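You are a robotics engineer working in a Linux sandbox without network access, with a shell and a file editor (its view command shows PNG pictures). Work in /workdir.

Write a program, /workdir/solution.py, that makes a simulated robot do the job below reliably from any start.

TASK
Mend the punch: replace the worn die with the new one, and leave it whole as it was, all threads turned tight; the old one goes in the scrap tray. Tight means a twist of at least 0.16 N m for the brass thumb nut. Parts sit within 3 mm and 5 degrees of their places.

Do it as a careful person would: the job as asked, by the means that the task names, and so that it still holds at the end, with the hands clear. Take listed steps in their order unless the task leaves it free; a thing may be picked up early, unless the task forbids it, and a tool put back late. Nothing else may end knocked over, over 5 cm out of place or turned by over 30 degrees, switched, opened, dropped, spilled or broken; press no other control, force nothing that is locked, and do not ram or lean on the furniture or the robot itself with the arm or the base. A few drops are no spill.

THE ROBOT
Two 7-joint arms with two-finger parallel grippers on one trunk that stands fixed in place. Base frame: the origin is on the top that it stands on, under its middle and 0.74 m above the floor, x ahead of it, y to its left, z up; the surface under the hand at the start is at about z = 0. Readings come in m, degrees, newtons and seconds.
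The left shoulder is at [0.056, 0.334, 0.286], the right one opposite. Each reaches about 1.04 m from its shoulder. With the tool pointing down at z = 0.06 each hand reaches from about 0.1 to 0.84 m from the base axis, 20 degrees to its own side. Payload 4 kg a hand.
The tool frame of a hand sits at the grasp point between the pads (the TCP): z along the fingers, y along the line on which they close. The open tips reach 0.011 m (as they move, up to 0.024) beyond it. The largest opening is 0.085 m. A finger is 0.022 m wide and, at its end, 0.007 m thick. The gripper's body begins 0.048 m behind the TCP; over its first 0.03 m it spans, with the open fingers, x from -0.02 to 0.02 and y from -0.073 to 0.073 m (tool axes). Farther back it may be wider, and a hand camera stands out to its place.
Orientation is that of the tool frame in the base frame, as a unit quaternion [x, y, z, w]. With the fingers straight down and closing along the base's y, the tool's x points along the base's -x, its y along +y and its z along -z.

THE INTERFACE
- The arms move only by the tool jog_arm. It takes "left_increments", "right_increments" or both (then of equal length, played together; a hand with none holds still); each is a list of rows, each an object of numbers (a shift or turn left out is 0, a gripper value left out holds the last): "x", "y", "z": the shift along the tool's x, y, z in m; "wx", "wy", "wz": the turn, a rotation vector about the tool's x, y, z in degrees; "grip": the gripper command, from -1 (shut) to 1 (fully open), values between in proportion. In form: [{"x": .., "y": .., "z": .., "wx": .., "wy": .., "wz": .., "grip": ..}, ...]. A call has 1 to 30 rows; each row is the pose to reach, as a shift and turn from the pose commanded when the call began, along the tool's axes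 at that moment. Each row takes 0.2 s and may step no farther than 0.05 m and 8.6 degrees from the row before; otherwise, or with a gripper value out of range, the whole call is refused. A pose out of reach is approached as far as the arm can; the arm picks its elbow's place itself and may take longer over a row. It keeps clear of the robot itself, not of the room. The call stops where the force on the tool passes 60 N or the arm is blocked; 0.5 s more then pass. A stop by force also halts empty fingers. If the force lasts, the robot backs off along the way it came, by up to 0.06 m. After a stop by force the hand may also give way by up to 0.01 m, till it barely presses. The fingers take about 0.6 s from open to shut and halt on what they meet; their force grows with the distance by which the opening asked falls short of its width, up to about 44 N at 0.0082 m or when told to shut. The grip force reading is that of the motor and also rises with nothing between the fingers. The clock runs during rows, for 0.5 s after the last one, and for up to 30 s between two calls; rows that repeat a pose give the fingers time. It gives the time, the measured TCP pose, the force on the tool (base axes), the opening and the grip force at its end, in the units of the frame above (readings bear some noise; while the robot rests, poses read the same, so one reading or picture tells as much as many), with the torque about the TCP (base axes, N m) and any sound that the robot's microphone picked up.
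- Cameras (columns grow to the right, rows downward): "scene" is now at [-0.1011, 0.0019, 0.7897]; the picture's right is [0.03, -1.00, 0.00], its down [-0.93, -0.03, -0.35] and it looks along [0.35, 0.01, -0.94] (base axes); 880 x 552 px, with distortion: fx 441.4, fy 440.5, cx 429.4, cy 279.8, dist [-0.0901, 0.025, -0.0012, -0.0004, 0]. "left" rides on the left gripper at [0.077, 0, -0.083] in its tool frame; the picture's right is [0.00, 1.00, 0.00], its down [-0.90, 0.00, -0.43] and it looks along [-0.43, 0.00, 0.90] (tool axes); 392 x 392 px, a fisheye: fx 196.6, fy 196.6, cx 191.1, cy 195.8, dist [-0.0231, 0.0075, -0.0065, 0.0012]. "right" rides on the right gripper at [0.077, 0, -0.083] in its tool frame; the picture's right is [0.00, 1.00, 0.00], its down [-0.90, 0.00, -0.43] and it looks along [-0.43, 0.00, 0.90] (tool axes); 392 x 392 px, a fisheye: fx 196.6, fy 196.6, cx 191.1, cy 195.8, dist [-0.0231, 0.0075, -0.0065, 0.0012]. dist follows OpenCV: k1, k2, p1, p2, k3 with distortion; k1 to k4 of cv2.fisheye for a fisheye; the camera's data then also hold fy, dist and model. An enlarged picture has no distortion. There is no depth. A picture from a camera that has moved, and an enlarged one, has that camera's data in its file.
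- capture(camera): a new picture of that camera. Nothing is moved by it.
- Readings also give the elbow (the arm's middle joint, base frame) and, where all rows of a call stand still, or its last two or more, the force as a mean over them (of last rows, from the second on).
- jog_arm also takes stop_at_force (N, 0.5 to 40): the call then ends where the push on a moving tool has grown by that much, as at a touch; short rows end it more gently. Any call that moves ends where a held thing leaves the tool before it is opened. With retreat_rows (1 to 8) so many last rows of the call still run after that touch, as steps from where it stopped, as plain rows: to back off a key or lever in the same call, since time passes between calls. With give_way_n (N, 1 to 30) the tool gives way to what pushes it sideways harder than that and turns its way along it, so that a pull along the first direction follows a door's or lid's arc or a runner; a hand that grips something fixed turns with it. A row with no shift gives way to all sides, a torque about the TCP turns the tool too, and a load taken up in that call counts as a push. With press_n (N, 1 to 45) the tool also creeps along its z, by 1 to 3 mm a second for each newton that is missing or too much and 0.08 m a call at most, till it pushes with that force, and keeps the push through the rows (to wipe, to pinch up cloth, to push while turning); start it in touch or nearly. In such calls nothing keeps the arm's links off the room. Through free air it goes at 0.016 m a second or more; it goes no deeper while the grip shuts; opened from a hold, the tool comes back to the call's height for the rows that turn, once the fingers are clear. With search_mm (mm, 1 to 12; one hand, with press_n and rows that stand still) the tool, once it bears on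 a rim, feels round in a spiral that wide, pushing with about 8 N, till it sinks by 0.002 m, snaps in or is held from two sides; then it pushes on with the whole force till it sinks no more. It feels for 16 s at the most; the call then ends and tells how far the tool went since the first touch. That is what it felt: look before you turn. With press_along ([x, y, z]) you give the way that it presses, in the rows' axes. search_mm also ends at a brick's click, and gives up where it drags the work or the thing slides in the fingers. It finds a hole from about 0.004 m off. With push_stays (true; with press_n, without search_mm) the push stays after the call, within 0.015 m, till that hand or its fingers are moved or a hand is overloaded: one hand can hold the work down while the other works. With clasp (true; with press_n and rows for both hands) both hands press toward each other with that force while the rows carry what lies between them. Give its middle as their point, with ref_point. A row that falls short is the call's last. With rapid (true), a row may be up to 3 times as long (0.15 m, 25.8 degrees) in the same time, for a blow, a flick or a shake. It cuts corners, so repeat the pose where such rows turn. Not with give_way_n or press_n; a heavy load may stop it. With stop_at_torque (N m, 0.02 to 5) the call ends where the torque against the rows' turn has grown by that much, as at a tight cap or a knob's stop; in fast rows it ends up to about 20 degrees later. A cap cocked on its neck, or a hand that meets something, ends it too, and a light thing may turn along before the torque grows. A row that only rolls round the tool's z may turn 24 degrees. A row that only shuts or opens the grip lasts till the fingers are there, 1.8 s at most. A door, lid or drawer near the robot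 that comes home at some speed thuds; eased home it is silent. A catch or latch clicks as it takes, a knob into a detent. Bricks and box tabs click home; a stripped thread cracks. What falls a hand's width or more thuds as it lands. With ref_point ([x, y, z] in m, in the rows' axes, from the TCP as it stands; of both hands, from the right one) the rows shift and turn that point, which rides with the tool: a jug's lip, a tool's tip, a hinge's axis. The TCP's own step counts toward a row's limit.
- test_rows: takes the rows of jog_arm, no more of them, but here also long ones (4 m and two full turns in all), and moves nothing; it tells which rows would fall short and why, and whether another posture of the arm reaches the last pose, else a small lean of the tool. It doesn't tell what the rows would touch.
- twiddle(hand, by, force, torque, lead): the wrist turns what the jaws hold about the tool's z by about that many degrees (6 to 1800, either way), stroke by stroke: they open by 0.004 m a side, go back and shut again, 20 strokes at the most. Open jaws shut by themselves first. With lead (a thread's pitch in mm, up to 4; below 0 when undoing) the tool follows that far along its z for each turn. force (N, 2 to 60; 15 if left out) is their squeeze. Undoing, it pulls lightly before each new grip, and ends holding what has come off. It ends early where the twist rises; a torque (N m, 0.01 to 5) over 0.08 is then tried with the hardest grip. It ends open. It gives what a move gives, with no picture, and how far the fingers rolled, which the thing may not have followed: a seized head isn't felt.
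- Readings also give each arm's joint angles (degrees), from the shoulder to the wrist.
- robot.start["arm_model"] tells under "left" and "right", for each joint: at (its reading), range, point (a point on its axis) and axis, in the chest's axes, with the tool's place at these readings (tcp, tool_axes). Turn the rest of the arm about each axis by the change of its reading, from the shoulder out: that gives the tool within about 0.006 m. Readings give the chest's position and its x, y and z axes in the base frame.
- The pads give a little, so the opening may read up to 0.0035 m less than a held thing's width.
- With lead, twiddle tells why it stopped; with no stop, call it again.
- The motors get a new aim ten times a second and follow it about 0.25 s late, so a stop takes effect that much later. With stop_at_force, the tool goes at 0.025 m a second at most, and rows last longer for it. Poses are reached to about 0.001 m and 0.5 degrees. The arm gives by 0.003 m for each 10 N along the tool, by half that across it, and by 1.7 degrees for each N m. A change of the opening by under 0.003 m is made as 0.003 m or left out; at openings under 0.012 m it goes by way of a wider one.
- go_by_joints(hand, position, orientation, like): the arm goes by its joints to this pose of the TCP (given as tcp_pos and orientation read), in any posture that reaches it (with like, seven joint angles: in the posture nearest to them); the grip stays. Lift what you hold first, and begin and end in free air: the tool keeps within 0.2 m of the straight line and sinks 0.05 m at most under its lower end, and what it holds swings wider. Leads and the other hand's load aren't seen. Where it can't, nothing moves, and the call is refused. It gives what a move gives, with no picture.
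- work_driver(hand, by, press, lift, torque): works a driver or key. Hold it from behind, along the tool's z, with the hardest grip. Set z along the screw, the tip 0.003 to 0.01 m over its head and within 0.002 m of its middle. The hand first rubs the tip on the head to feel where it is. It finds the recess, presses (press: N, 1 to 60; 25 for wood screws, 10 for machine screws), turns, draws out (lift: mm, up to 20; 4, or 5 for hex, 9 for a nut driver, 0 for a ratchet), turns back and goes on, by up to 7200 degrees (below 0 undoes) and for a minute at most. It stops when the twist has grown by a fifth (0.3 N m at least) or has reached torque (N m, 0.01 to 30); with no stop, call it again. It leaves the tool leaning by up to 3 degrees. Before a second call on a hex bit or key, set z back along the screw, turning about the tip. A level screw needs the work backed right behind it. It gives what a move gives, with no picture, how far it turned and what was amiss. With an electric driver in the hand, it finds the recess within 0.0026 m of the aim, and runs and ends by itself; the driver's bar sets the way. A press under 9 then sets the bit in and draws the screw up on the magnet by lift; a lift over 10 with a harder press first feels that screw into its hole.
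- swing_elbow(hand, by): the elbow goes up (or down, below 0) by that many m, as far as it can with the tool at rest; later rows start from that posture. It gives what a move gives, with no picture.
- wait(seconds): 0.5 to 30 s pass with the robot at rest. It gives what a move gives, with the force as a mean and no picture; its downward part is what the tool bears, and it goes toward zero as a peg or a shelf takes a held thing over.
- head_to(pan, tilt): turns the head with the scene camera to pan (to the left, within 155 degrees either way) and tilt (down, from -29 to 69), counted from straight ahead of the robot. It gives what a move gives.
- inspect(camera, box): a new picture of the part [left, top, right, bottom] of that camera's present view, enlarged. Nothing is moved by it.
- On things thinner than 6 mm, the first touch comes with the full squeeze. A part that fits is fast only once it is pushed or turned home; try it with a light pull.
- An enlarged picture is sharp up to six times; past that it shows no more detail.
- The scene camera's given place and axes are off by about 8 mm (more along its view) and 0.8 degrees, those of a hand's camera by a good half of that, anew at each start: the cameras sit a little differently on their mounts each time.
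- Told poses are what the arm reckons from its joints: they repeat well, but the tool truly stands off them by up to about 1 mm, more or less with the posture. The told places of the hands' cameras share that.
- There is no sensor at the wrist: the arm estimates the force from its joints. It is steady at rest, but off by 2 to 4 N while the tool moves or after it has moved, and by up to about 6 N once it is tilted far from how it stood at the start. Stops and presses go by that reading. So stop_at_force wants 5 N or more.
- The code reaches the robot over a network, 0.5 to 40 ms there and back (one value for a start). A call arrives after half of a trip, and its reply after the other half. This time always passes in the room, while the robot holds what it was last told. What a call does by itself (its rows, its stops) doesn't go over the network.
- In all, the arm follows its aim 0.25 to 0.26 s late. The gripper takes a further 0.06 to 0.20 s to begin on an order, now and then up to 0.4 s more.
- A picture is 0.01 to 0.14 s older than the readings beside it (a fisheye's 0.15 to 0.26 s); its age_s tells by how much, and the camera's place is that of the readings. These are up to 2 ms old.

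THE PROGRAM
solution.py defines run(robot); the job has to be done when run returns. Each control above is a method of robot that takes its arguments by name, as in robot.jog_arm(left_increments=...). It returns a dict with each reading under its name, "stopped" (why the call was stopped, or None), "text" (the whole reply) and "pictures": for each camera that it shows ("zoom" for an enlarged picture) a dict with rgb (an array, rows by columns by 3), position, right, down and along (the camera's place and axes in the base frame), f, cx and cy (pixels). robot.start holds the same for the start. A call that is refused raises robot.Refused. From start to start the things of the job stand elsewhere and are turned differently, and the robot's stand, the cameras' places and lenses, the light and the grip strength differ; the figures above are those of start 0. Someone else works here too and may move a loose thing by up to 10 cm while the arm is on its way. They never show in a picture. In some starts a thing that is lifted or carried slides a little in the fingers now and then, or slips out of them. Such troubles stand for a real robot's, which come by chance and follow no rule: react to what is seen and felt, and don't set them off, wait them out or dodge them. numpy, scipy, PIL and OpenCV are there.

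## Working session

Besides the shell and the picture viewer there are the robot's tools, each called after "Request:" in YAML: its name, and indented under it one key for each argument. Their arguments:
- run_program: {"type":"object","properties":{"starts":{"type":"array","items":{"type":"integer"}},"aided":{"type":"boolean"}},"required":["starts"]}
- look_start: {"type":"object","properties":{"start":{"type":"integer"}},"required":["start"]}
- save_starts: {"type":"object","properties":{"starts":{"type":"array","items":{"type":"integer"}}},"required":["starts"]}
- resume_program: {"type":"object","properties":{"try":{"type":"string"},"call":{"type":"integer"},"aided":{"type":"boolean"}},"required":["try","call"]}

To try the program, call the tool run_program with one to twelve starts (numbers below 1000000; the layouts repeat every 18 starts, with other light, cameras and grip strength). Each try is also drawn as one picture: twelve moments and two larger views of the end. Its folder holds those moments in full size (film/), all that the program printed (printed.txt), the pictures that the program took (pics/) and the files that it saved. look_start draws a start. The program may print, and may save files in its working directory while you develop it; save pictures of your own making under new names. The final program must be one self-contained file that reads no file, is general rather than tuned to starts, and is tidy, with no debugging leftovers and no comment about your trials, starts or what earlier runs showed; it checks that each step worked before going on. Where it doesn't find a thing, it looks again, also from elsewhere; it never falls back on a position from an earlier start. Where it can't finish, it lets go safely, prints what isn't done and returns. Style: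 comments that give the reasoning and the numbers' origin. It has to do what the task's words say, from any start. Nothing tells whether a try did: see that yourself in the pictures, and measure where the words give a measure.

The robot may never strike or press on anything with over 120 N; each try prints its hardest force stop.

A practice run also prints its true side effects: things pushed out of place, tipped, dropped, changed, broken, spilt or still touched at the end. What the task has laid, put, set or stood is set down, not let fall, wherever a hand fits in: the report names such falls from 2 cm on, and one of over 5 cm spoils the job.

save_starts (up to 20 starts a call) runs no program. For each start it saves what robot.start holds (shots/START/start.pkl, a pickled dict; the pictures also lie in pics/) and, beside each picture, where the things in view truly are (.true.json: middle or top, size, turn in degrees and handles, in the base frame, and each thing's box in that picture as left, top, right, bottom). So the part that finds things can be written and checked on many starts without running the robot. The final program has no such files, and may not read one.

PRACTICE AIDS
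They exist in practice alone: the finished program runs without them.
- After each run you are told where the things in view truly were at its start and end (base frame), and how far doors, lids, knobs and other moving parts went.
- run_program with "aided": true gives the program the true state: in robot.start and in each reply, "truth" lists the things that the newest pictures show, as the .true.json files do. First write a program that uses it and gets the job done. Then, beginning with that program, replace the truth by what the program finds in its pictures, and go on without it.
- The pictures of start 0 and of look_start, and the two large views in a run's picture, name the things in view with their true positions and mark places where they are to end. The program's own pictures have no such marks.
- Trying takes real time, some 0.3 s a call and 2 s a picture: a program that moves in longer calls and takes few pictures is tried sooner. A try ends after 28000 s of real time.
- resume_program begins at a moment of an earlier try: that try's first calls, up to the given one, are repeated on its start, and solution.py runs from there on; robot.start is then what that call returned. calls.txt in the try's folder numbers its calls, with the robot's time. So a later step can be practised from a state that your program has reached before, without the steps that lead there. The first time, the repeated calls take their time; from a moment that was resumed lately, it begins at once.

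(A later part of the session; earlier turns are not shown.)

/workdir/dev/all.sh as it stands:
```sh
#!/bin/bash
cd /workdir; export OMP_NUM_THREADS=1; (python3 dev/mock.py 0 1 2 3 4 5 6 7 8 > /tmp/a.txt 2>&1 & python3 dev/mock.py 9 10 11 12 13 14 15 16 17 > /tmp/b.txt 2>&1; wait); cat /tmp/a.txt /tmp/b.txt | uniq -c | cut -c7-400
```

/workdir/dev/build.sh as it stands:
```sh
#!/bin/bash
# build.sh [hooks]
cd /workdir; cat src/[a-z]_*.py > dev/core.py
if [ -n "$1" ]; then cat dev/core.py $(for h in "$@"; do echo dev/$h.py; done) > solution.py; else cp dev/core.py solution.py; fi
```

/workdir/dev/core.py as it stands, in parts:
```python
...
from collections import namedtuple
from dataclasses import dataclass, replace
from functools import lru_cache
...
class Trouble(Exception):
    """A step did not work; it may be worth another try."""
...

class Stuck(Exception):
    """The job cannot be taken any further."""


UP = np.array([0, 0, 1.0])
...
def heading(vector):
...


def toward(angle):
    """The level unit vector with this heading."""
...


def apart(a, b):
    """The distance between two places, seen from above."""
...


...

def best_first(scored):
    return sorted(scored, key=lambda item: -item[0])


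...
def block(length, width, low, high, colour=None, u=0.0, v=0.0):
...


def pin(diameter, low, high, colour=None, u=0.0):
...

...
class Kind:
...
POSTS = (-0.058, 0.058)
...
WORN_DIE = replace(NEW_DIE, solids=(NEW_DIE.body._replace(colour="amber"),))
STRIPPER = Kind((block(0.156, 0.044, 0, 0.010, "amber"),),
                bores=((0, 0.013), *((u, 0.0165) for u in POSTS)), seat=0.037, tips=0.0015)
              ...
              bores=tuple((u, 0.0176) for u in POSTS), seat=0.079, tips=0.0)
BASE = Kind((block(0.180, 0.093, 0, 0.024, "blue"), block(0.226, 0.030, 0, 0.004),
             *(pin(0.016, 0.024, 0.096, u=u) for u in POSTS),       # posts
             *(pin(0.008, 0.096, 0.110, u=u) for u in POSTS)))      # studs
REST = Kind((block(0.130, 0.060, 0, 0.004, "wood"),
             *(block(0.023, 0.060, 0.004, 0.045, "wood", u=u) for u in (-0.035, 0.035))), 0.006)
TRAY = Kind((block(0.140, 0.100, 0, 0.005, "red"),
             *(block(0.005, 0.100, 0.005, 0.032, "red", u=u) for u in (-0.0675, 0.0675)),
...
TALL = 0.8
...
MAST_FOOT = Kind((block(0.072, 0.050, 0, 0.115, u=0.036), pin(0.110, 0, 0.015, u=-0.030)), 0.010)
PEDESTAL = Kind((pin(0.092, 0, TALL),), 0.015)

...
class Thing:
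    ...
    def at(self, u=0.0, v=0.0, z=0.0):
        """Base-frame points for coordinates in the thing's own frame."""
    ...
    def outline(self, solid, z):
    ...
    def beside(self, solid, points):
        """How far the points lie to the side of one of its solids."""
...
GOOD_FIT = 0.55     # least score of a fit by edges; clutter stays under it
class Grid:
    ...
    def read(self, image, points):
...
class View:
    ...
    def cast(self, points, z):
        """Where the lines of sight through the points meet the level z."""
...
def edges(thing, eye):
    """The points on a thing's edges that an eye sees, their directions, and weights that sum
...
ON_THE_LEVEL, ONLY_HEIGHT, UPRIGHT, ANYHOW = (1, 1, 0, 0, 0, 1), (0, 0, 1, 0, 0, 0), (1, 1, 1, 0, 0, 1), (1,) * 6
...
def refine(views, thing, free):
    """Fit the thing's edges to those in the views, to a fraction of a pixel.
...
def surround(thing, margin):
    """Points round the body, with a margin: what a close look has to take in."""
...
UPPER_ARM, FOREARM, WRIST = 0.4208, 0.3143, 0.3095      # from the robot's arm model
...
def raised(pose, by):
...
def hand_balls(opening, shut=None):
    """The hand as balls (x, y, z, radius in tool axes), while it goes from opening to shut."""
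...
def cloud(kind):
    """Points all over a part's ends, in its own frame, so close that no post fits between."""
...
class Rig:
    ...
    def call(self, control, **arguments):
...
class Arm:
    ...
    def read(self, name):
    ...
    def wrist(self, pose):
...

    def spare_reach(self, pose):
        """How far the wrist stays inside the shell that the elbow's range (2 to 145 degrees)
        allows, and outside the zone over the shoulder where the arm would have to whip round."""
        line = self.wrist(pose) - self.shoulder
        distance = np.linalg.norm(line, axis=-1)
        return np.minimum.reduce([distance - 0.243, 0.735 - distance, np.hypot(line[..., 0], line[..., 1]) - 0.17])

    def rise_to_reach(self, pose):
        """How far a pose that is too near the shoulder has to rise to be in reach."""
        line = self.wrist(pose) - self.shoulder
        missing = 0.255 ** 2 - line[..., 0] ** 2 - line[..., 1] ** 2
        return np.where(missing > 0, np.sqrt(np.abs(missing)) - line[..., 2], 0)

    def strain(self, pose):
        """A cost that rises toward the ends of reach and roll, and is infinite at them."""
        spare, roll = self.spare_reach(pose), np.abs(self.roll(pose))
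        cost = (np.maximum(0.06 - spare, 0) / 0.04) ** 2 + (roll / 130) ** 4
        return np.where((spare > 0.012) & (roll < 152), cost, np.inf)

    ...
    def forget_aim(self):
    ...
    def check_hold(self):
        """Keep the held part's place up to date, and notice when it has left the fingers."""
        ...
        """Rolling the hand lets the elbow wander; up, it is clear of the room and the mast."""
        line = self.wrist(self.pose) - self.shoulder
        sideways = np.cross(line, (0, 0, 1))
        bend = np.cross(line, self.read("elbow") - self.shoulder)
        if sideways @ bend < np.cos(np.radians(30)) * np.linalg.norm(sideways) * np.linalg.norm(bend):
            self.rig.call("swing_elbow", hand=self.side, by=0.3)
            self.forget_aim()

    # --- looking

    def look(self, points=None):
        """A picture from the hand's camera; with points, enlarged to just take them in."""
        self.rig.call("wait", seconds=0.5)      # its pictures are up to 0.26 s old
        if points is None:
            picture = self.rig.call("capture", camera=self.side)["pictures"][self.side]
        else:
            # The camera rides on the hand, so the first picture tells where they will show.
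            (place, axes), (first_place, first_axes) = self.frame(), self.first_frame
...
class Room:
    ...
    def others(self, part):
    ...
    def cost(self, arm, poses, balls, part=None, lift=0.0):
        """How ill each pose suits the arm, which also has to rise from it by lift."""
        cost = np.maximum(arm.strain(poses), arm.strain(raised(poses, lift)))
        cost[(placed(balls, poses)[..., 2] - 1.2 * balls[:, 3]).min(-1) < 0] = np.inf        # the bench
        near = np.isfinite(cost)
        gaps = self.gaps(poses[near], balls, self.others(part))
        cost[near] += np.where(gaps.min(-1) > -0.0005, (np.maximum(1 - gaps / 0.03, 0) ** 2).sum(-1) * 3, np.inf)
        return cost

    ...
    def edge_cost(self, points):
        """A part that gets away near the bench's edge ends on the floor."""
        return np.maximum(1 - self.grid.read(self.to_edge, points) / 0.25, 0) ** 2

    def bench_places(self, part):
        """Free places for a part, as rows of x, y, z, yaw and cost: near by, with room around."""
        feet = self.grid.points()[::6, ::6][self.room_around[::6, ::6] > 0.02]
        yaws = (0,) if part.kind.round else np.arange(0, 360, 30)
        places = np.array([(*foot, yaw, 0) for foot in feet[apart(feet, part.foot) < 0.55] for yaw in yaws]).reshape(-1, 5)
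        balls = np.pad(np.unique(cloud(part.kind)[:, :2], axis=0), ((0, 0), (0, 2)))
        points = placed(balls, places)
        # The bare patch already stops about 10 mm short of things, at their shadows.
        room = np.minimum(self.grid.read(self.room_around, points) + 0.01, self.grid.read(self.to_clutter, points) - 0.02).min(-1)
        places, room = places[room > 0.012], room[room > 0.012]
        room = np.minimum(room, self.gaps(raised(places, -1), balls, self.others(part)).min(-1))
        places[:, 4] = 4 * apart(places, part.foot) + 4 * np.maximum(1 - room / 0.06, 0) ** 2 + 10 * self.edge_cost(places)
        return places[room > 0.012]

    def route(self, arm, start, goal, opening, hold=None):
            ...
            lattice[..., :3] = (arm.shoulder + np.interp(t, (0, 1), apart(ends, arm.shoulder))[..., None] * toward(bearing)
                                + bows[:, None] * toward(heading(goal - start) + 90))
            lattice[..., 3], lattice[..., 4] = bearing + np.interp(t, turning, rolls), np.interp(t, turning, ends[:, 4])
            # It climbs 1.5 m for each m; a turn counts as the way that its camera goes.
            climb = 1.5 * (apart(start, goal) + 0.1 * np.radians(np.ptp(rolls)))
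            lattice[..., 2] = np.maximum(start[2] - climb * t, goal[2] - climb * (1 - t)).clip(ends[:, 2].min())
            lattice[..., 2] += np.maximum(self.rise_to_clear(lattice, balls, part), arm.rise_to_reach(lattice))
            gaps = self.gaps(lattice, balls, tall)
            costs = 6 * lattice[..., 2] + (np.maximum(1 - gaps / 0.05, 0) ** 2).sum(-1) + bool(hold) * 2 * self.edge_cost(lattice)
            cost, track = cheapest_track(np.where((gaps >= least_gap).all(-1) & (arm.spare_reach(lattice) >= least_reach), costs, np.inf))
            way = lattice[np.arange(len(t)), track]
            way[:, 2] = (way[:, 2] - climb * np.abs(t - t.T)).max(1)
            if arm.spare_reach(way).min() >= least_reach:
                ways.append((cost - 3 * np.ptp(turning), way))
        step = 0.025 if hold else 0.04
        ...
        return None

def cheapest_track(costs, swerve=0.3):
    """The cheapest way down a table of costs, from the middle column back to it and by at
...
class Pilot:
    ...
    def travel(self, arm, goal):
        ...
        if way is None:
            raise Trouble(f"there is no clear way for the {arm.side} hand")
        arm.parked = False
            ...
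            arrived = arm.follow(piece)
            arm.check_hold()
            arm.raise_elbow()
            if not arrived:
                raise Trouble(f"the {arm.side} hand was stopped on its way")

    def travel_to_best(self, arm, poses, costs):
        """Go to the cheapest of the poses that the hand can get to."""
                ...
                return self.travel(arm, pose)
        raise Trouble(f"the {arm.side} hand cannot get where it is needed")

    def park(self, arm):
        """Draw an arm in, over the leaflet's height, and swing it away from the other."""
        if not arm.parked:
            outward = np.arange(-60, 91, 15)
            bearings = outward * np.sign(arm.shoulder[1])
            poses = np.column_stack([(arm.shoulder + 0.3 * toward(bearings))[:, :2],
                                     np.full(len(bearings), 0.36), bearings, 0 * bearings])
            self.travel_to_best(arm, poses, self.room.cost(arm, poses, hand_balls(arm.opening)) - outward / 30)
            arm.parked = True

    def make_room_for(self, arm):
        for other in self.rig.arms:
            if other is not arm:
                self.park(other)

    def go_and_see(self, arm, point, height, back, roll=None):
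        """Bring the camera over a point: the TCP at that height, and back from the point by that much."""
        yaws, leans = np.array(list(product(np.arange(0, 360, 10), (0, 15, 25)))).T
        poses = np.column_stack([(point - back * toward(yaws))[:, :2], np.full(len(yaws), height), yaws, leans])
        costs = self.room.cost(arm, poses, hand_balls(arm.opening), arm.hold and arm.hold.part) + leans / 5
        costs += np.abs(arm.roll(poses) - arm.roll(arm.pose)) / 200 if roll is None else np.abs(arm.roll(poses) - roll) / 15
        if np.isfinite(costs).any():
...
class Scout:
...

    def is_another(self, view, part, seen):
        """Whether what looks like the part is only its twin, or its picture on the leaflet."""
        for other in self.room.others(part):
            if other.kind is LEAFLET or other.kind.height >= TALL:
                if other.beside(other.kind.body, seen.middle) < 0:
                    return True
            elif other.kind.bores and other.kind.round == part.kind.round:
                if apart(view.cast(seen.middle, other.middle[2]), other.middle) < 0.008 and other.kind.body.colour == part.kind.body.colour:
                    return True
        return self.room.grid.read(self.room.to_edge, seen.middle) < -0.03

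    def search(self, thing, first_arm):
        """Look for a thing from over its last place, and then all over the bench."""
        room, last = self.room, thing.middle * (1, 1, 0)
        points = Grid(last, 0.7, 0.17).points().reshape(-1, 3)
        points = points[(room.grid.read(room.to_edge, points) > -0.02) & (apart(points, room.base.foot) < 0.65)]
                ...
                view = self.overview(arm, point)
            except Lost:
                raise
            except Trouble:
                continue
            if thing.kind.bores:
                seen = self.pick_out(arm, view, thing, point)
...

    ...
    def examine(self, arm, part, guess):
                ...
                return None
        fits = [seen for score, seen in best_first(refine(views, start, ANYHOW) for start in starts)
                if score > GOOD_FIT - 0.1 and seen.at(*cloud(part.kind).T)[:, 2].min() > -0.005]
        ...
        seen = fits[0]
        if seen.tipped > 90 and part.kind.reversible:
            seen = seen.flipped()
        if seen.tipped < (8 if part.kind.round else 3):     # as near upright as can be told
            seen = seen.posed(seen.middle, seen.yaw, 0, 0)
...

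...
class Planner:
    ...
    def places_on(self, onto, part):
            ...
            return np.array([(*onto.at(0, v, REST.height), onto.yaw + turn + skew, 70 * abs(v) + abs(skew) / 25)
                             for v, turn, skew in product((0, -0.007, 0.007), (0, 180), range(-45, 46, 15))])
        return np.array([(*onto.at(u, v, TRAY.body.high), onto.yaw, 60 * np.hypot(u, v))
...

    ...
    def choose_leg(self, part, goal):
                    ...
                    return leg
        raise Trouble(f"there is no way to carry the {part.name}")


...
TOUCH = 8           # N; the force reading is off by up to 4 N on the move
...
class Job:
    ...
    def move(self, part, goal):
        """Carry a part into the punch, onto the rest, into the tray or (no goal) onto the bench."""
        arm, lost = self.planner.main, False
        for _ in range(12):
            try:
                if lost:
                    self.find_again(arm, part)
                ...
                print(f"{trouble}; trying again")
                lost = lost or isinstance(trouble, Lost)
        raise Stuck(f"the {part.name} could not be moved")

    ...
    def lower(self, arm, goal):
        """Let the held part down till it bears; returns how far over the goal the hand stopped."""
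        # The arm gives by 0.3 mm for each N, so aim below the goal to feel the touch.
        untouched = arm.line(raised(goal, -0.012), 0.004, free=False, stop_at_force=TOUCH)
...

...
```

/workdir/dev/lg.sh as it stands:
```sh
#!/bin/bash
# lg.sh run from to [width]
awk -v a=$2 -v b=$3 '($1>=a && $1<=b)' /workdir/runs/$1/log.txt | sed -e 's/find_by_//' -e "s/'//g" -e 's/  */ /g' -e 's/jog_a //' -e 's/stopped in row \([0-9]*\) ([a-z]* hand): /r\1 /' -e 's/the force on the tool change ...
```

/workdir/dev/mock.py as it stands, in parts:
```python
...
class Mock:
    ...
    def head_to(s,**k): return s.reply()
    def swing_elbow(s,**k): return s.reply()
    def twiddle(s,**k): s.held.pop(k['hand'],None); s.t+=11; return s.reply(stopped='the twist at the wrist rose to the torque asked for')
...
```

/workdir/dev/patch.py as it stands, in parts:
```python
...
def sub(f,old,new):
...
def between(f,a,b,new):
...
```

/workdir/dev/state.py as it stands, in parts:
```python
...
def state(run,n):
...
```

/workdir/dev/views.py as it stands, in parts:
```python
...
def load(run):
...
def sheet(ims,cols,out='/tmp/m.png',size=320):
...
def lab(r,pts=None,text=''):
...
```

```bash
cd /workdir && f() { dev/lg.sh $1 0 99 330 | grep -v "SEE\|> " | sed -e 's/ w0\.[0-9]*//' -e 's/Tz[-0-9.]* //' -e 's/F \[[^]]*\] //' -e 's/^ [0-9]* [0-9.]* \. //' | cut -c1-200; }; f 017_start15; f 017_start7 | head -18; python3 - <<'E'
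import pickle,re
o=pickle.load(open('/workdir/runs/017_start7/near.pkl','rb'))
print(o[0],o[50],sep='\n')
E
```

```text
l 21 p [0.3469 0.4477 0.3598] y-41.5 l-0.1 J13,-1,34,98,1,83,63 
l 21 p [0.0594 0.6309 0.3587] y89.8 l-0.1 J-13,-9,68,100,8,84,-10 
r 17 p [ 0.0601 -0.6296 0.3601] y-89.8 l0.0 J-40,-4,47,100,3,83,-3 
l 1 p [0.0595 0.6308 0.3586] y89.8 l-0.1 J-13,-9,68,100,8,84,-10 
l 18 p [0.3063 0.2733 0.0828] y-17.1 l-0.1 J35,20,28,140,-23,24,30 
l 18 p [ 0.0733 -0.1265 0.0832] y255.2 l-0.1 J93,36,7,102,-6,42,22 
l 19 p [0.2986 0.3545 0.083 ] y-4.2 l0.0 J20,19,32,142,-26,24,40 
l 18 p [0.0608 0.6306 0.3594] y90.0 l0.0 J-10,-11,69,100,10,84,-12 
l 23 p [0.4187 0.2082 0.142 ] y-16.5 l9.8 J149,-29,117,124,46,40,-46 
l 22 p [ 0.4056 -0.0151 0.2747] y-38.8 l12.3 J175,-41,94,94,51,76,-48 REACHw 8 (row 8: joint 1 at its end (1 is at the shoulder); short by 0.039 m and 3.0 degrees) 
swing l 0 {by: 0.3} p [ 0.4056 -0.0148 0.2745] y-38.8 l12.5 J175,-41,94,94,51,75,-48 REACHw 1 
 14 47.9 PRINT the left hand was stopped on its way
l 27 p [0.0609 0.6307 0.3605] y89.8 l0.1 J26,-44,59,100,38,103,-56 
swing l 0 {by: 0.3} p [0.0612 0.6308 0.3609] y89.8 l0.1 J-7,-12,70,100,12,85,-14 REACHw 1 
l 18 p [0.3069 0.2725 0.0833] y-17.2 l-0.1 J143,-32,118,141,54,36,-52 
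swing l 0 {by: 0.3} p [0.3062 0.2736 0.0833] y-17.1 l-0.1 J168,-20,156,140,21,23,-13 REACHw 1 
l 18 p [0.3172 0.0554 0.1309] y-53.7 l0.3 J175,-56,94,116,60,72,-52 REACHw 7 (row 7: joint 1 at its end (1 is at the shoulder); short by 0.025 m and 3.0 degrees) 
swing l 0 {by: 0.3} p [0.3172 0.0557 0.1308] y-53.7 l0.2 J175,-55,94,116,59,71,-51 REACHw 1 
 20 66.0 PRINT the left hand was stopped on its way
l 28 p [0.0606 0.6299 0.3596] y89.8 l-0.2 J23,-41,61,100,35,100,-52 
swing l 0 {by: 0.3} p [0.061 0.6302 0.3601] y89.8 l-0.2 J-16,-8,66,100,8,84,-9 REACHw 1 
l 23 p [0.4173 0.2089 0.1388] y-16.7 l9.8 J32,17,16,124,-9,30,7 
l 22 p [ 0.2526 -0.4171 0.1414] y270.0 l17.2 J72,62,-4,36,-1,65,16 
l 23 p [0.4019 0.2819 0.1432] y-9.0 l9.2 J23,14,19,128,-11,30,13 
l 22 p [0.0593 0.6288 0.3616] y90.2 l0.3 J-26,-7,58,100,6,84,-7 
go_by l 0 {position: [0.06, 0.71, 0.25], orientation: [0.7071067811865475, 0.7071067811865475, 0.0, 0.0], like: [-90, 15, 0, 100, 0, 65, 0]} p [0.06 0.71 0.2503] y89.8 l0.2 J-88,13,2,103,-1,64,1 
 27 98.9 PRINT time_s: 98.9
l 19 p [0.3141 0.2764 0.1014] y-16.0 l-0.1 J-11,18,-28,136,18,29,-15 
l 19 p [ 0.0745 -0.1268 0.0836] y255.3 l0.1 J61,44,-43,101,38,50,-17 
swing l 0 {by: 0.3} p [ 0.0747 -0.1265 0.0836] y255.3 l0.1 J81,36,-11,102,10,42,8 REACHw 1 
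l 19 p [0.3043 0.3618 0.0985] y-3.1 l0.1 J4,15,15,140,-9,26,22 
l 18 p [0.0597 0.7099 0.2494] y90.1 l0.2 J-51,16,50,104,-14,66,16 
l 23 p [0.4051 0.1956 0.1413] y-16.9 l10.1 J23,16,2,125,1,29,-5 
l 22 p [ 0.2514 -0.4165 0.1401] y269.9 l17.1 J69,63,-16,36,11,66,12 
l 22 p [0.3984 0.2531 0.1423] y-11.3 l9.5 J15,14,3,128,-1,29,0 
l 22 p [0.0606 0.7097 0.2504] y89.9 l0.1 J-53,16,47,104,-12,66,14 
l 19 p [0.3125 0.2762 0.1015] y-15.9 l-0.2 J20,16,10,137,-6,28,11 
l 19 p [ 0.0732 -0.1267 0.0822] y255.2 l-0.1 J79,37,-14,102,13,43,5 
l 19 p [0.3065 0.3249 0.0837] y-9.1 l-0.1 J9,18,10,140,-8,22,18 
l 19 p [0.0603 0.7098 0.2502] y90.0 l0.0 J-53,16,48,104,-13,66,15 
l 23 p [0.406 0.1958 0.1406] y-17.0 l10.1 J22,16,-0,124,2,29,-6 
l 22 p [ 0.2521 -0.4169 0.14 ] y270.0 l17.0 J69,64,-17,35,12,66,12 
l 23 p [0.3937 0.2761 0.1429] y-8.8 l9.4 J11,13,2,129,-2,29,2 
l 22 p [0.0602 0.7099 0.2499] y89.9 l0.1 J-54,16,46,104,-12,66,14 
l 7 p [0.0601 0.6297 0.3603] y89.8 l0.2 J-44,-4,43,100,3,83,-3 
l 17 p [0.0597 0.6303 0.3598] y89.8 l0.0 J-12,-10,68,100,10,84,-11 
r 21 p [ 0.3894 -0.4839 0.3456] y41.4 l0.2 J7,8,38,93,-5,81,72 
r 21 p [ 0.0613 -0.6304 0.3622] y270.0 l0.0 J-18,-8,64,99,7,84,-9 
r 1 p [ 0.0614 -0.6304 0.3622] y-89.8 l-0.0 J-18,-8,64,99,7,84,-9 
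r 23 p [ 0.3638 -0.2679 0.1209] y38.8 l5.5 J22,15,17,132,-15,29,45 
r 22 p [0.1618 0.3673 0.1339] y144.2 l10.2 J74,62,-13,37,3,77,64 REACHw 21 (row 21: the arm would meet the other arm; short by 0.014 m and 0.0 degrees) 
 9 31.4 PRINT the right hand was stopped on its way
 9 31.4 LEG right 0 pick [ 0.133 0.032 0.0756 30. 0. ] put [ 0.182 0.234 0.0286 90. 0. ] onto None
r 17 p [0.2609 0.2509 0.161 ] y70.0 l-0.2 J73,49,5,59,-4,73,2 
 10 35.7 TEST 3 right hand would fall short: row 3 (row 3: the arm would meet the robots body; short by 0.041 m and 0.0 degrees; no clear posture reaches the last pose from here; it does with the tool
 10 35.7 TEST 3 right hand would fall short: row 3 (row 3: the arm would meet the other arm; short by 0.108 m and 0.0 degrees; no clear posture reaches the last pose from here)
 10 35.7 TEST 3 right hand would fall short: row 3 (row 3: the arm would meet the other arm; short by 0.042 m and 0.0 degrees; no clear posture reaches the last pose from here)
 10 35.7 TEST 3 right hand would fall short: row 3 (row 3: the arm would meet the other arm; short by 0.062 m and 0.0 degrees; no clear posture reaches the last pose from here)
 10 35.7 TEST 3 right hand would fall short: row 3 (row 3: the arm would meet the robots body; short by 0.053 m and 0.0 degrees; no clear posture reaches the last pose from here)
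 10 35.7 TEST 3 right hand would fall short: row 3 (row 3: the arm would meet the robots body; short by 0.051 m and 0.0 degrees; no clear posture reaches the last pose from here)
 10 35.7 TEST 3 right hand would fall short: row 3 (row 3: the arm would meet the robots body; short by 0.062 m and 0.0 degrees; no clear posture reaches the last pose from here)
 10 35.7 TEST 3 right hand would fall short: row 3 (row 3: the arm would meet the robots body; short by 0.037 m and 0.0 degrees; no clear posture reaches the last pose from here)
 10 35.7 TEST 3 right hand would fall short: row 3 (row 3: the arm would meet the robots body; short by 0.081 m and 0.0 degrees; no clear posture reaches the last pose from here)
(-60, 0.04, -60, 0, "right hand would fall short: row 3 (row 3: the arm would meet the robot's body; short by 0.041 m and 0.0 degrees; no clear posture reaches the last pose from here; it does with the tool turned by [26.0, 15.0, 0.0] degrees about the base axes)")
(-60, 0.24, 120, 0, 'right hand would fall short: row 3 (row 3: the arm would meet the other arm; short by 0.079 m and 0.0 degrees; no clear posture reaches the last pose from here; it does with the tool turned by [8.0, 29.0, 0.0] degrees about the base axes)')
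```

```bash
cd /workdir && python3 - <<'E'
import pickle,re,collections
o=pickle.load(open('/workdir/runs/017_start7/near.pkl','rb'))
T=collections.defaultdict(list)
for ang,z,yaw,lean,t in o:
    m=re.search(r'\(row (\d): (.*?); short by ([\d.]+)',t)
    T[ang,lean,z].append('  -   ' if not m else '%.3f%s'%(0.07+float(m[3]),'o' if 'other' in m[2] else 'b' if 'body' in m[2] else 'j') if m[1]=='3' else ' row'+m[1]+' ')
print(' '*17,'    '.join('%3d'%y for y in range(-60,211,45)))
for k in sorted(T): print('%-16s'%(k,),*T[k])
E
```

```text
                  -60    -15     30     75    120    165    210
(-60, 0, 0.04)   0.111b 0.112o 0.123b 0.132b 0.151b 0.132b 0.123b
(-60, 0, 0.1)    0.112o 0.104o 0.123b 0.139o 0.154b 0.142o 0.123b
(-60, 0, 0.16)   0.120o 0.111o 0.130o 0.143o 0.162o 0.146o 0.130o
(-60, 0, 0.24)   0.115o 0.105o 0.135o 0.112o 0.149o 0.105o 0.135o
(-60, 15, 0.04)  0.178o 0.132o 0.121b 0.107b 0.121b 0.107b 0.123b
(-60, 15, 0.1)   0.161b 0.135b 0.121b 0.115o 0.126o 0.115o 0.123b
(-60, 15, 0.16)  0.157b 0.131b 0.130o 0.117o 0.135o 0.116o 0.130o
(-60, 15, 0.24)  0.149o 0.128o 0.135o 0.098o 0.103o 0.094o 0.135o
(0, 0, 0.04)     0.117b 0.115b 0.112b 0.128b 0.123b 0.155b 0.142b
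(0, 0, 0.1)      0.117b 0.115b 0.112b 0.128b 0.117b 0.154b 0.138o
(0, 0, 0.16)     0.119b 0.111o 0.111o 0.126b 0.119o 0.147o 0.139o
(0, 0, 0.24)     0.120o 0.104o 0.104o 0.120o 0.120o 0.128o 0.128o
(0, 15, 0.04)     row2  0.172o 0.166o 0.132b 0.112b 0.127b  row2 
(0, 15, 0.1)      row2  0.154o 0.139o 0.132b 0.107o 0.121b  row2 
(0, 15, 0.16)     row2  0.153o 0.134o 0.130b 0.107o 0.120o  row2 
(0, 15, 0.24)     row2  0.134o 0.127o 0.130o 0.111o  row2   row2 
(25, 0, 0.04)     row2   row2   row2   row2   row2   row2   row2 
(25, 0, 0.1)      row2   row2   row2   row2   row2   row2   row2 
(25, 0, 0.16)     row2   row2   row2   row2   row2   row2   row2 
(25, 0, 0.24)     row2   row2   row2   row2   row2   row2   row2 
(25, 15, 0.04)    row2   row2  0.173o 0.134o 0.125b  row2   row2 
(25, 15, 0.1)     row2   row2  0.162o 0.131b 0.125b  row2   row2 
(25, 15, 0.16)    row2   row2  0.159o 0.120b 0.124b  row2   row2 
(25, 15, 0.24)    row2   row2   row2  0.123o  row2   row2   row2 
```

```bash
cd /workdir && cat > dev/s.sh <<'E'
#!/bin/bash
# short log: s.sh run from to [width]
/workdir/dev/lg.sh $1 $2 $3 400 | grep -v "> " | sed -e 's/Tz[-0-9.]* //' -e 's/^ \([0-9]*\) [0-9.]* /\1 /' -e 's/{stop_at_force: \([0-9]*\)}/saf\1/' -e 's/ moved mm \[[^]]*\] dyaw [-0-9.]*//' -e 's/\([0-9]\.[0-9][0-9][0-9]\)[0-9]/\1/g' -e 's/\[ /[/g' -e 's/ J[-0-9, ]* / /' | cut -c1-${4:-170}
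E
chmod +x dev/s.sh; dev/s.sh 016_start3 274 335
```

```text
275 SEE edges pic 275 holder plate scores [0.94, 0.26, 0.25] at [0.298 0.236 0.045 ] miss mm [0.1 -0.4] top -1.0 tilt 0/0 yaw -0.1
276 . r 2 p [0.297 0.236 0.094 ] y78.8 l-0.1 w0.063 F [1.4 -1.5 0.6] 
277 . r 6 saf10 p [0.298 0.236 0.066] y78.8 l0.0 w0.063 F [0.9 -0.2 0.1] 
278 . r 1 p [0.298 0.236 0.066] y78.9 l-0.1 w0.048 F [0.2 -1.6 -0.5] 
279 . r 4 p [0.298 0.237 0.098] y78.8 l0.0 w0.048 F [0.4 0.8 -5.8] 
280 . r 20 p [0.315 0.153 0.103] y79.1 l-0.0 w0.000 F [0.5 0.5 -0.4] STOP r7 the held thing left the tool 
280 ! Lost in fit: the holder plate is not in the fingers
280 PRINT the holder plate is not in the fingers; trying again
281 . r 1 p [0.315 0.153 0.103] y79.1 l0.1 w0.064 F [0.7 -0.2 -0.3] 
282 . r 2 p [0.315 0.153 0.133] y79.1 l0.1 w0.064 F [1.4 -0.9 -2.9] 
284 . r 8 p [0.300 0.074 0.219] y79.7 l0.0 w0.064 F [1.3 -0.4 0.7] 
286 SEE find_fallen pic 286 holder plate scores [0.60, 0.59, 0.44] at [0.480 0.204 0.016] miss mm [-2.9 0.5] top -1.8 tilt 28/65 yaw 2.7
288 SEE find_fallen pic 288 holder plate scores [0.73, 0.66, 0.64] at [0.484 0.204 0.020] miss mm [1.3 0.4] top -12.3 tilt 63/65 yaw 0.4
289 . r 18 p [0.476 0.203 0.159] y-19.7 l-0.1 w0.064 F [-0.1 -0.4 -0.6] 
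291 SEE find_fallen pic 291 holder plate scores [0.73, 0.69, 0.68] at [0.482 0.204 0.019] miss mm [-1.3 -0.1] top -12.7 tilt 66/65 yaw 0.7
292 . r 23 p [0.477 0.204 0.160] y119.8 l0.0 w0.064 F [2.6 -0.6 -0.4] 
294 SEE find_fallen pic 294 holder plate scores [0.61, 0.59, 0.53] at [0.484 0.202 0.017] miss mm [0.5 -1.5] top -15.2 tilt 64/65 yaw 0.2
294 EXAMINED [0.476 0.202 0.025] ypr -81 0 66 miss mm [-0.2 -0.3] top -11.6 tilt 66/65 yaw 0.1
294 LEG right -30 pick [0.446 0.197 0.048 9.149 36.363] put [0.307 0.234 0.089 -11. -30. ] onto rest
295 . r 1 p [0.477 0.204 0.160] y119.8 l0.0 w0.035 F [2.4 -0.5 -0.4] 
296 . r 25 p [0.446 0.197 0.097] y9.4 l36.3 w0.035 F [-0.8 0.5 -1.6] 
297 . swing r 0 {by: 0.3} p [0.446 0.197 0.098] y9.0 l36.2 w0.035 F [0.5 -0.6 0.8] REACH 
299 SEE edges pic 299 holder plate scores [0.59, 0.23] at [0.482 0.203 0.022] miss mm [-0.9 -0.3] top -11.6 tilt 66/65 yaw 0.3
300 . r 2 p [0.445 0.197 0.076] y9.5 l36.7 w0.035 F [0.2 -0.5 1. ] 
301 . r 6 saf10 p [0.445 0.198 0.047] y9.5 l36.1 w0.035 F [0.8 1.2 1.4] 
302 . r 1 p [0.445 0.198 0.047] y9.5 l36.1 w0.019 F [0.7 1.1 1.6] 
303 . r 5 p [0.445 0.197 0.085] y9.0 l36.1 w0.019 F [1. 0.2 -4.7] 
304 . r 21 p [0.307 0.234 0.121 ] y-11.2 l-29.9 w0.019 F [2.7 -1.7 -3.7] 
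305 . r 11 saf8 p [0.306 0.235 0.092] y-11.2 l-29.8 w0.019 F [1.5 -3. -3.1] STOP r11 touch 
306 . r 1 p [0.306 0.234 0.092] y-11.2 l-29.8 w0.035 F [1.4 -2.5 -0.6] 
307 . r 3 p [0.306 0.235 0.142] y-10.7 l-29.7 w0.035 F [1.8 -1.4 -0.9] 
308 . r 9 p [0.219 0.237 0.220] y-0.5 l-0.2 w0.035 F [1.7 0.3 -0.8] 
310 SEE find_fallen pic 310 holder plate scores [0.92, 0.63, 0.60] at [0.299 0.237 0.045] miss mm [0.7 0.8] top -0.2 tilt 1/0 yaw 0.3
312 SEE find_fallen pic 312 holder plate scores [0.96, 0.84, 0.83] at [0.299 0.237 0.045] miss mm [0.2 0.4] top -0.5 tilt 0/0 yaw 0.4
313 . r 6 p [0.299 0.238 0.159] y-0.0 l-0.2 w0.035 F [0. -1. -1.4] 
315 SEE find_fallen pic 315 holder plate scores [0.89, 0.64, 0.55] at [0.298 0.237 0.046 ] miss mm [-0.3 0.4] top 0.1 tilt 0/0 yaw 0.6
316 . r 24 p [0.300 0.237 0.159] y139.9 l0.3 w0.035 F [0.3 -0.1 -1.2] 
318 SEE find_fallen pic 318 holder plate scores [0.91, 0.59, 0.58] at [0.299 0.236 0.045] miss mm [0.5 -0.4] top -0.3 tilt 1/0 yaw 0.2
318 EXAMINED [0.299 0.237 0.054] ypr -102 0 0 miss mm [0.1 0.1] top 0.6 tilt 0/0 yaw 0.3
318 LEG right 0 pick [0.299 0.237 0.068 78.345 0. ] put [0.172 -0.015 0.100 79.763 0. ] onto punch
319 . r 1 p [0.300 0.237 0.160] y139.8 l0.3 w0.064 F [0.3 -0.2 -1.3] 
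320 . r 12 p [0.298 0.237 0.118] y78.4 l0.1 w0.064 F [2.3 -1.3 0.5] 
322 SEE edges pic 322 holder plate scores [0.90, 0.27, 0.24] at [0.299 0.236 0.046] miss mm [0.1 -0.2] top 0.6 tilt 0/0 yaw 0.4
323 . r 2 p [0.298 0.236 0.095] y78.4 l-0.0 w0.064 F [1. -0.5 0.1] 
324 . r 6 saf10 p [0.298 0.236 0.067] y78.4 l0.1 w0.064 F [0.5 0.3 1.8] 
325 . r 1 p [0.299 0.236 0.068] y78.4 l0.1 w0.048 F [-0.1 -0.1 1.4] 
326 . r 4 p [0.299 0.236 0.098] y78.4 l0.1 w0.048 F [0.5 -0.3 -5.9] 
327 . r 20 p [0.172 -0.015 0.149] y79.8 l-0.2 w0.048 F [1.5 -1.6 -4.5] 
329 SEE find_in_hand pic 329 holder plate scores [0.86] at [0.171 -0.015 0.128 ] miss mm [-0.1 0.2] top -0.0 tilt 0/0 yaw -0.4
330 . r 1 p [0.173 -0.015 0.140] y79.9 l0.0 w0.048 F [0.9 -0.5 -4. ] 
331 . r 14 saf8 p [0.172 -0.015 0.100] y79.8 l-0.1 w0.048 F [1.2 -0.3 -1.8] STOP r13 touch 
332 . r 1 p [0.172 -0.014 0.100] y79.8 l-0.1 w0.063 F [0.9 -0.7 1.6] 
333 . r 3 p [0.172 -0.015 0.151] y79.8 l-0.1 w0.063 F [-0.5 0.3 -0.3] 
335 SEE edges pic 335 holder plate scores [0.89, 0.38, 0.26] at [0.172 -0.015 0.079 ] miss mm [0.4 0.6] top 0.0 tilt 0/0 yaw -0.3
335 LEG right 0 pick [0.289 -0.018 0.027 30. 0. ] put [0.182 0.041 0.123 525. 0. ] onto punch
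```

```bash
cd /workdir && python3 dev/views.py 016_start3 320 286 288 291 294
```

```text
(no output)
```

View /tmp/m.png

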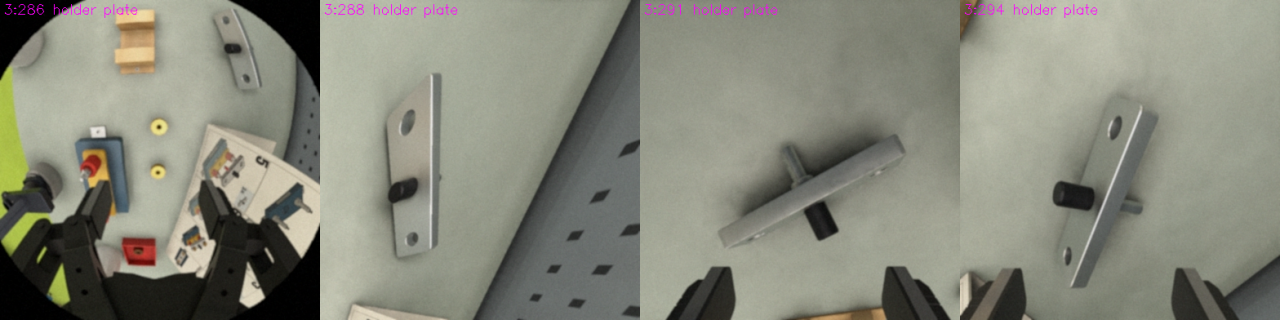

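```bash
cd /workdir && cat > /tmp/dbg.py <<'E'
import sys; sys.path.insert(0,'/workdir/dev')
from state import *
ims=[]
job,T,_=state('016_start17',40); b=job.room.base
R=[r for r in load('016_start17') if r['n'] in(31,34,37)]
for h in (.004,.006,.008,.010,.012):
    K=Kind((block(.022,.030,0,h,'steel'),)); s,t=refine([r['view'] for r in R],Thing('',K,b.at(-.101),b.yaw),ON_THE_LEVEL); print(h,s,(t.foot-b.foot)@b.axes)
K=Kind((block(.022,.030,0,.006,'steel'),))
for r in R[:2]: ims.append(lab(r,edges(Thing('',K,b.at(-.101),b.yaw),r['view'].eye)[0]))
job,T,_=state('016_start12',40); b=job.room.base
for r in load('016_start12'):
    if r['f']=='find_in_hand' and r['kind']=='STRIPPER' or r['n']==205:
        ims.append(lab(r,np.vstack([b.outline(pin(.024,0,0,u=u),.037) for u in POSTS])))
sheet(ims,4)
E
export OMP_NUM_THREADS=1; python3 /tmp/dbg.py
```

```text
0.004 0.5837903580831029 [-0.101  0.     0.   ]
0.006 0.8839023101492368 [-0.101 -0.     0.   ]
0.008 0.844097039483007 [-0.101 -0.001  0.   ]
0.01 0.53243670317107 [-0.101 -0.001  0.   ]
0.012 0.5430924463214657 [-0.101 -0.002  0.   ]
```

View /tmp/m.png

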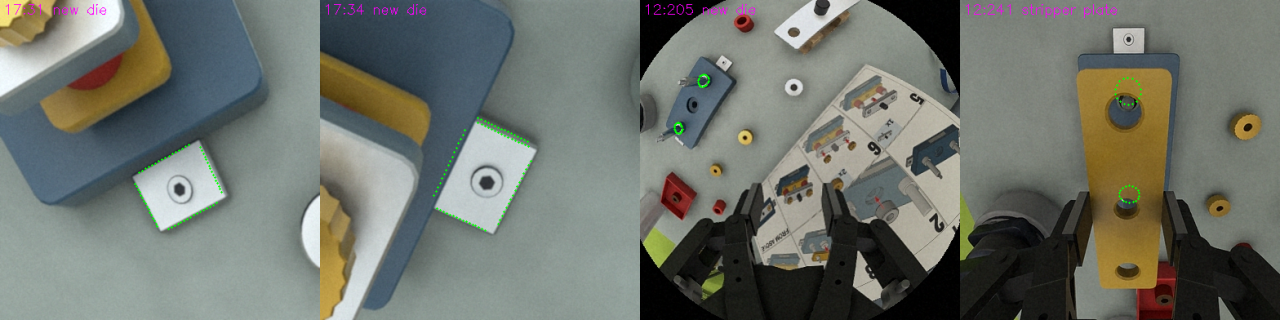

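```bash
cd /workdir && cat > /tmp/p.py <<'E'
import sys; sys.path.insert(0,'/workdir/dev')
from patch import *
sub('a_things','''class Stuck(Exception):''','''class NoWay(Trouble):
    """A hand cannot get where it is needed."""


class Stuck(Exception):''')
between('a_things','BASE = Kind(','REST = Kind','''BASE = Kind((block(0.180, 0.093, 0, 0.024, "blue"),
             *(block(0.022, 0.030, 0, 0.007, "steel", u=u) for u in (-0.101, 0.101)),   # lugs
             *(pin(0.024, 0.024, 0.037, "steel", u=u) for u in POSTS),                  # collars
             *(pin(0.016, 0.037, 0.096, u=u) for u in POSTS),                           # posts
             *(pin(0.008, 0.096, 0.110, u=u) for u in POSTS)))                          # studs
''')
sub('a_things','PEDESTAL = Kind((pin(0.092, 0, TALL),), 0.015)','PEDESTAL = Kind((pin(0.092, 0, TALL),), 0.019)')
between('c_arm','    def spare_reach(','    def rise_to_reach','''    def spare_reach(self, pose):
        """How far the wrist stays inside the shell that the elbow's range (2 to 145 degrees) allows,
        and off the zone where the upper arm tips over backward, to run its first joint to the end."""
        line = self.wrist(pose) - self.shoulder
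        distance, from_top = np.linalg.norm(line, axis=-1), np.linalg.norm(line - UPPER_ARM * UP, axis=-1)
        return np.minimum.reduce([distance - 0.243, 0.735 - distance, from_top - FOREARM - 0.01])

''')
sub('c_arm','''    # --- looking
''','''    def unwind(self):
        """Bring a parked arm whose upper arm leans backward into its plain posture."""
        joints = self.read("joint angles")
        if joints[1] < 0 or abs(joints[2]) > 100:
            place, axes = self.aim
            outward = heading(place - self.shoulder) * np.sign(self.shoulder[1])
            with suppress(self.rig.robot.Refused):
                self.rig.call("go_by_joints", hand=self.side, position=place.tolist(),
                              orientation=Rotation.from_matrix(axes).as_quat().tolist(),
                              like=[float(-outward), 13, 0, 100, 0, 65, 0])
            self.forget_aim()

    # --- looking
''')
sub('a_things','from dataclasses','from contextlib import suppress\nfrom dataclasses')
sub('d_room','''            costs = 6 * lattice[..., 2] + (np.maximum(1 - gaps / 0.05, 0) ** 2).sum(-1) + bool(hold) * 2 * self.edge_cost(lattice)
            cost, track = cheapest_track(np.where((gaps >= least_gap).all(-1) & (arm.spare_reach(lattice) >= least_reach), costs, np.inf))
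''','''            spare = arm.spare_reach(lattice)
            costs = 6 * lattice[..., 2] + lack(gaps, 0.05).sum(-1) + lack(spare, 0.05) + bool(hold) * 2 * self.edge_cost(lattice)
            cost, track = cheapest_track(np.where((gaps >= least_gap).all(-1) & (spare >= least_reach), costs, np.inf))
''')
sub('a_things','''def best_first(''','''def lack(room, ample):
    """A cost that grows from 0, where the room is ample, to 1 where there is none."""
    return np.maximum(1 - room / ample, 0) ** 2


def best_first(''')
sub('d_room','(np.maximum(1 - gaps / 0.03, 0) ** 2).sum(-1) * 3','3 * lack(gaps, 0.03).sum(-1)')
sub('d_room','np.maximum(1 - self.grid.read(self.to_edge, points) / 0.25, 0) ** 2','lack(self.grid.read(self.to_edge, points), 0.25)')
sub('d_room','4 * np.maximum(1 - room / 0.06, 0) ** 2','4 * lack(room, 0.06)')
sub('c_arm','cost = (np.maximum(0.06 - spare, 0) / 0.04) ** 2 +','cost = 2 * lack(spare, 0.06) +')
sub('d_room','raise Trouble(f"there is no clear way','raise NoWay(f"there is no clear way')
sub('d_room','raise Trouble(f"the {arm.side} hand was stopped','raise NoWay(f"the {arm.side} hand was stopped')
sub('d_room','raise Trouble(f"the {arm.side} hand cannot get','raise NoWay(f"the {arm.side} hand cannot get')
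sub('f_plan','raise Trouble(f"there is no way to carry','raise NoWay(f"there is no way to carry')
between('d_room','    def park(self','    def make_room_for','''    def park(self, arm):
        """Swing an arm away from the other, well over the bench."""
        if not arm.parked:
            outward = np.arange(-60, 91, 15)
            bearings = outward * np.sign(arm.shoulder[1])
            poses = np.column_stack([(arm.shoulder + 0.38 * toward(bearings))[:, :2],
                                     np.full(len(bearings), 0.25), bearings, 0 * bearings])
            self.travel_to_best(arm, poses, self.room.cost(arm, poses, hand_balls(arm.opening)) - outward / 30)
            arm.unwind()
            arm.parked = True

    def back_off(self, arm):
        """Free a hand that is cornered: a step to where it has more room, and if it is empty, a fresh start."""
        poses = arm.pose + np.pad(0.05 * toward(np.arange(0, 360, 45)), ((0, 0), (0, 2)))
        with suppress(NoWay):
            self.travel_to_best(arm, poses, self.room.cost(arm, poses, hand_balls(arm.opening), arm.hold and arm.hold.part))
        with suppress(NoWay):
            if not arm.hold:
                self.park(arm)

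''')
between('e_scout','    def is_another(','    def search(','''    def is_another(self, view, part, seen):
        """Whether what looks like the part is only its picture on the leaflet, or something
        known of its colour and size: its twin, or a lug of the punch."""
        body = part.kind.body
        for other in self.room.others(part):
            if other.kind.height > 0.2 and other.beside(other.kind.body, seen.middle) < 0:
                return True
            for solid in other.kind.solids:
                middle = other.at(solid.u, solid.v, (solid.low + solid.high) / 2)
                alike = solid.colour == body.colour and abs(solid.half_u + solid.radius - body.half_u - body.radius) < 0.01
                if alike and apart(view.cast(seen.middle, middle[2]), middle) < 0.008:
                    return True
        return self.room.grid.read(self.room.to_edge, seen.middle) < -0.03

''')
sub('e_scout','''            except Lost:
                raise
            except Trouble:
                continue''','''            except NoWay:
                continue''')
sub('e_scout','''            except Trouble:
                continue
            view = arm.look(surround(guess''','''            except NoWay:
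                continue
            view = arm.look(surround(guess''')
between('e_scout','        fits = [seen for score, seen in best_first(refine','        if seen.tipped > 90','''        score, seen = best_first(refine(views, start, ANYHOW) for start in starts)[0]
        if len(views) < 2 or score < GOOD_FIT - 0.1 or seen.at(*cloud(part.kind).T)[:, 2].min() < -0.006:
            return None
''')
sub('e_scout','(8 if part.kind.round else 3)','(15 if part.kind.round else 3)')
between('g_job','        # The arm gives by 0.3 mm for each N','        arm.check_hold()\n        return -np.inf','''        # The arm gives by up to 1.5 mm for each N at full stretch, so aim well below the goal.
        untouched = arm.line(raised(goal, -0.024), 0.004, free=False, stop_at_force=TOUCH)
''')
sub('g_job','''        arm, lost = self.planner.main, False
        for _ in range(12):
            try:
                if lost:''','''        arm, lost, cornered = self.planner.main, False, False
        for _ in range(12):
            try:
                if cornered:
                    self.pilot.back_off(arm)
                    cornered = False
                if lost:''')
sub('g_job','''                lost = lost or isinstance(trouble, Lost)''','''                lost, cornered = lost or isinstance(trouble, Lost), isinstance(trouble, NoWay)''')
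sub('f_plan','product((0, -0.007, 0.007), (0, 180)','product((0, -0.007, 0.007, -0.014, 0.014), (0, 180)')
E
python3 /tmp/p.py; dev/build.sh hooks; sed -i "s/    def swing_elbow(s,\*\*k): return s.reply()/&\n    go_by_joints=swing_elbow/" dev/mock.py; dev/all.sh
```

```text
1 0  nut r0(0.26,0.19)  nut r0(-0.14,0.08)  hol r10(-0.27,0.08)  spr r0(0.16,0.03)  spr r0(0.35,0.21)  str r0(0.30,0.30)  die r0(0.29,0.06)>-10  die r-17(0.42,0.17)* | sim 776 calls 378 pics 50 cpu 24
1 1there is no way to carry the right nut; trying again
1 there is no way to carry the right nut; trying again
1 Stopped: the right nut could not be moved.
1 Not done: right nut to the bench; left nut to the bench; holder plate to the rest; right spring to the bench; left spring to the bench; stripper plate to the bench; worn die to the scrap tray; new die to the punch; stripper plate to the punch; left spring to the punch; right spring to the punch; holder plate to the punch; left nut to the punch; right nut to the punch
1  | sim 99 calls 63 pics 12 cpu 16
1 2  nut r0(0.15,0.07)  nut r0(-0.16,0.04)  hol r10(-0.27,0.08)  spr r0(0.35,0.21)  spr r0(-0.22,0.20)  str r0(-0.07,-0.11)  die r0(0.29,0.06)>-17  die r-10(0.04,0.10)* | sim 769 calls 379 pics 50 cpu 24
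1 3there is no way to carry the right nut; trying again
1 there is no way to carry the right nut; trying again
1 Stopped: the right nut could not be moved.
1 Not done: right nut to the bench; left nut to the bench; holder plate to the rest; right spring to the bench; left spring to the bench; stripper plate to the bench; worn die to the scrap tray; new die to the punch; stripper plate to the punch; left spring to the punch; right spring to the punch; holder plate to the punch; left nut to the punch; right nut to the punch
1  | sim 100 calls 63 pics 12 cpu 16
1 4  nut r0(0.12,0.12)  nut r0(-0.13,0.10)  hol r17(-0.27,0.09)  spr r0(0.19,0.19)  spr r0(0.28,0.19)  str r0(0.39,0.20)  die r0(0.29,0.06)>-10 | sim 750 calls 363 pics 48 cpu 24
1 5  nut l0(0.10,0.13)  nut l0(-0.12,0.11)  hol l0(-0.27,0.08)  spr l0(-0.04,0.13)  spr l0(-0.17,-0.02)  str l0(-0.30,0.26)  die l0(0.26,0.06)>24 | sim 734 calls 360 pics 48 cpu 22
1 6  nut r0(0.14,0.11)  nut r0(-0.17,0.00)  hol r10(-0.27,0.08)  spr r0(0.06,0.11)  spr r0(0.22,0.17)  str r0(0.36,0.26)  die r0(0.29,0.06)>-17 | sim 749 calls 363 pics 48 cpu 23
1 7  nut r0(0.14,0.09)  nut r0(-0.07,0.13)  hol r-10(-0.27,0.09)  spr r0(-0.14,0.14)  spr r0(0.36,0.18)  str r0(0.48,0.12)  die r0(0.29,0.05)>-10 | sim 770 calls 368 pics 48 cpu 23
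1 8  nut r0(0.16,0.13)  nut r0(-0.13,0.09)  hol r10(-0.27,0.08)  spr r0(0.29,0.20)  spr r0(0.01,0.12)  str r0(0.39,0.19)  die r0(0.29,0.06)>-10 | sim 748 calls 365 pics 48 cpu 23
1 9  nut r0(0.06,0.13)  nut r0(-0.13,0.11)  hol r10(-0.27,0.08)  spr r0(-0.03,0.12)  spr r0(0.28,0.20)  str r0(0.46,0.14)  die r0(0.29,0.06) | sim 754 calls 365 pics 48 cpu 24
1 10  nut r0(0.16,0.06)  nut r0(0.37,0.20)  hol r17(-0.27,0.09)  spr r0(0.45,0.13)  spr r0(-0.13,0.09)  str r0(0.53,0.07)  die r0(0.29,0.06) | sim 770 calls 367 pics 48 cpu 21
1 11  nut r0(0.15,0.07)  nut r0(-0.18,-0.01)  hol r17(-0.27,0.08)  spr r0(0.38,0.18)  spr r0(-0.14,0.12)  str r0(-0.03,0.11)  die r0(0.29,0.06)>-10 | sim 742 calls 363 pics 48 cpu 23
1 12  nut r0(0.06,0.13)  nut r0(-0.03,0.13)  hol r10(-0.27,0.08)  spr r0(0.14,0.09)  spr r0(-0.19,-0.02)  str r0(0.22,0.21)  die r0(0.29,0.05)>-17 | sim 749 calls 365 pics 48 cpu 24
1 13  nut r0(0.26,0.14)  nut r0(-0.13,0.11)  hol r10(-0.27,0.08)  spr r0(-0.01,0.12)  spr r0(0.33,0.20)  str r0(0.26,0.27)  die r0(0.17,0.04)the tray is not where it was; trying again
1   die r0(0.15,0.05)  die r-24(0.41,0.16)* | sim 775 calls 380 pics 51 cpu 24
1 14  nut r0(-0.13,0.12)  nut r0(-0.04,0.11)  hol r17(-0.27,0.09)  spr r0(0.37,0.20)  spr r0(0.03,0.12)  str r0(0.47,0.13)  die r0(0.29,0.06) | sim 779 calls 380 pics 48 cpu 23
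1 15  nut l0(-0.18,-0.02)  nut l0(-0.29,0.21)  hol l0(-0.27,0.08)  spr l0(-0.38,0.17)  spr l0(-0.14,0.07)  str l0(-0.14,-0.10)  die l0(-0.38,0.25)*  die r-10(0.28,-0.10)  die l17(-0.28,0.28)* | sim 858 calls 427 pics 62 cpu 26
1 16  nut r0(0.09,0.13)  nut r0(-0.15,0.06)  hol r17(-0.27,0.08)  spr r0(0.20,0.18)  spr r0(-0.00,0.11)  str r0(0.29,0.23)  die r0(0.29,0.06) | sim 750 calls 363 pics 48 cpu 24
1 17  nut l0(0.15,0.12)  nut l0(-0.15,0.05)  hol l-10(-0.27,0.08)  spr l0(0.07,0.10)  spr l0(-0.20,-0.01)  str l0(-0.03,-0.13)  die l0(0.23,-0.00)>10  die l-10(-0.40,0.21)*  die l-10(-0.40,0.21)*  die l-10(-0.40,0.21)*  die l-10(-0.40,0.21)*  die l-10(-0.40,0.21)*  die l-10(-0.40,0.21)*  die l-10(-0.40,0.21)*  die l-10(-0.40,0.21)*  die l-10(-0.40,0.21)*  die l-10(-0.40,0.21)*  die l-10(-0.4
1 Not done: new die to the punch; stripper plate to the punch; left spring to the punch; right spring to the punch; holder plate to the punch; left nut to the punch; right nut to the punch
1  | sim 558 calls 356 pics 51 cpu 26
```

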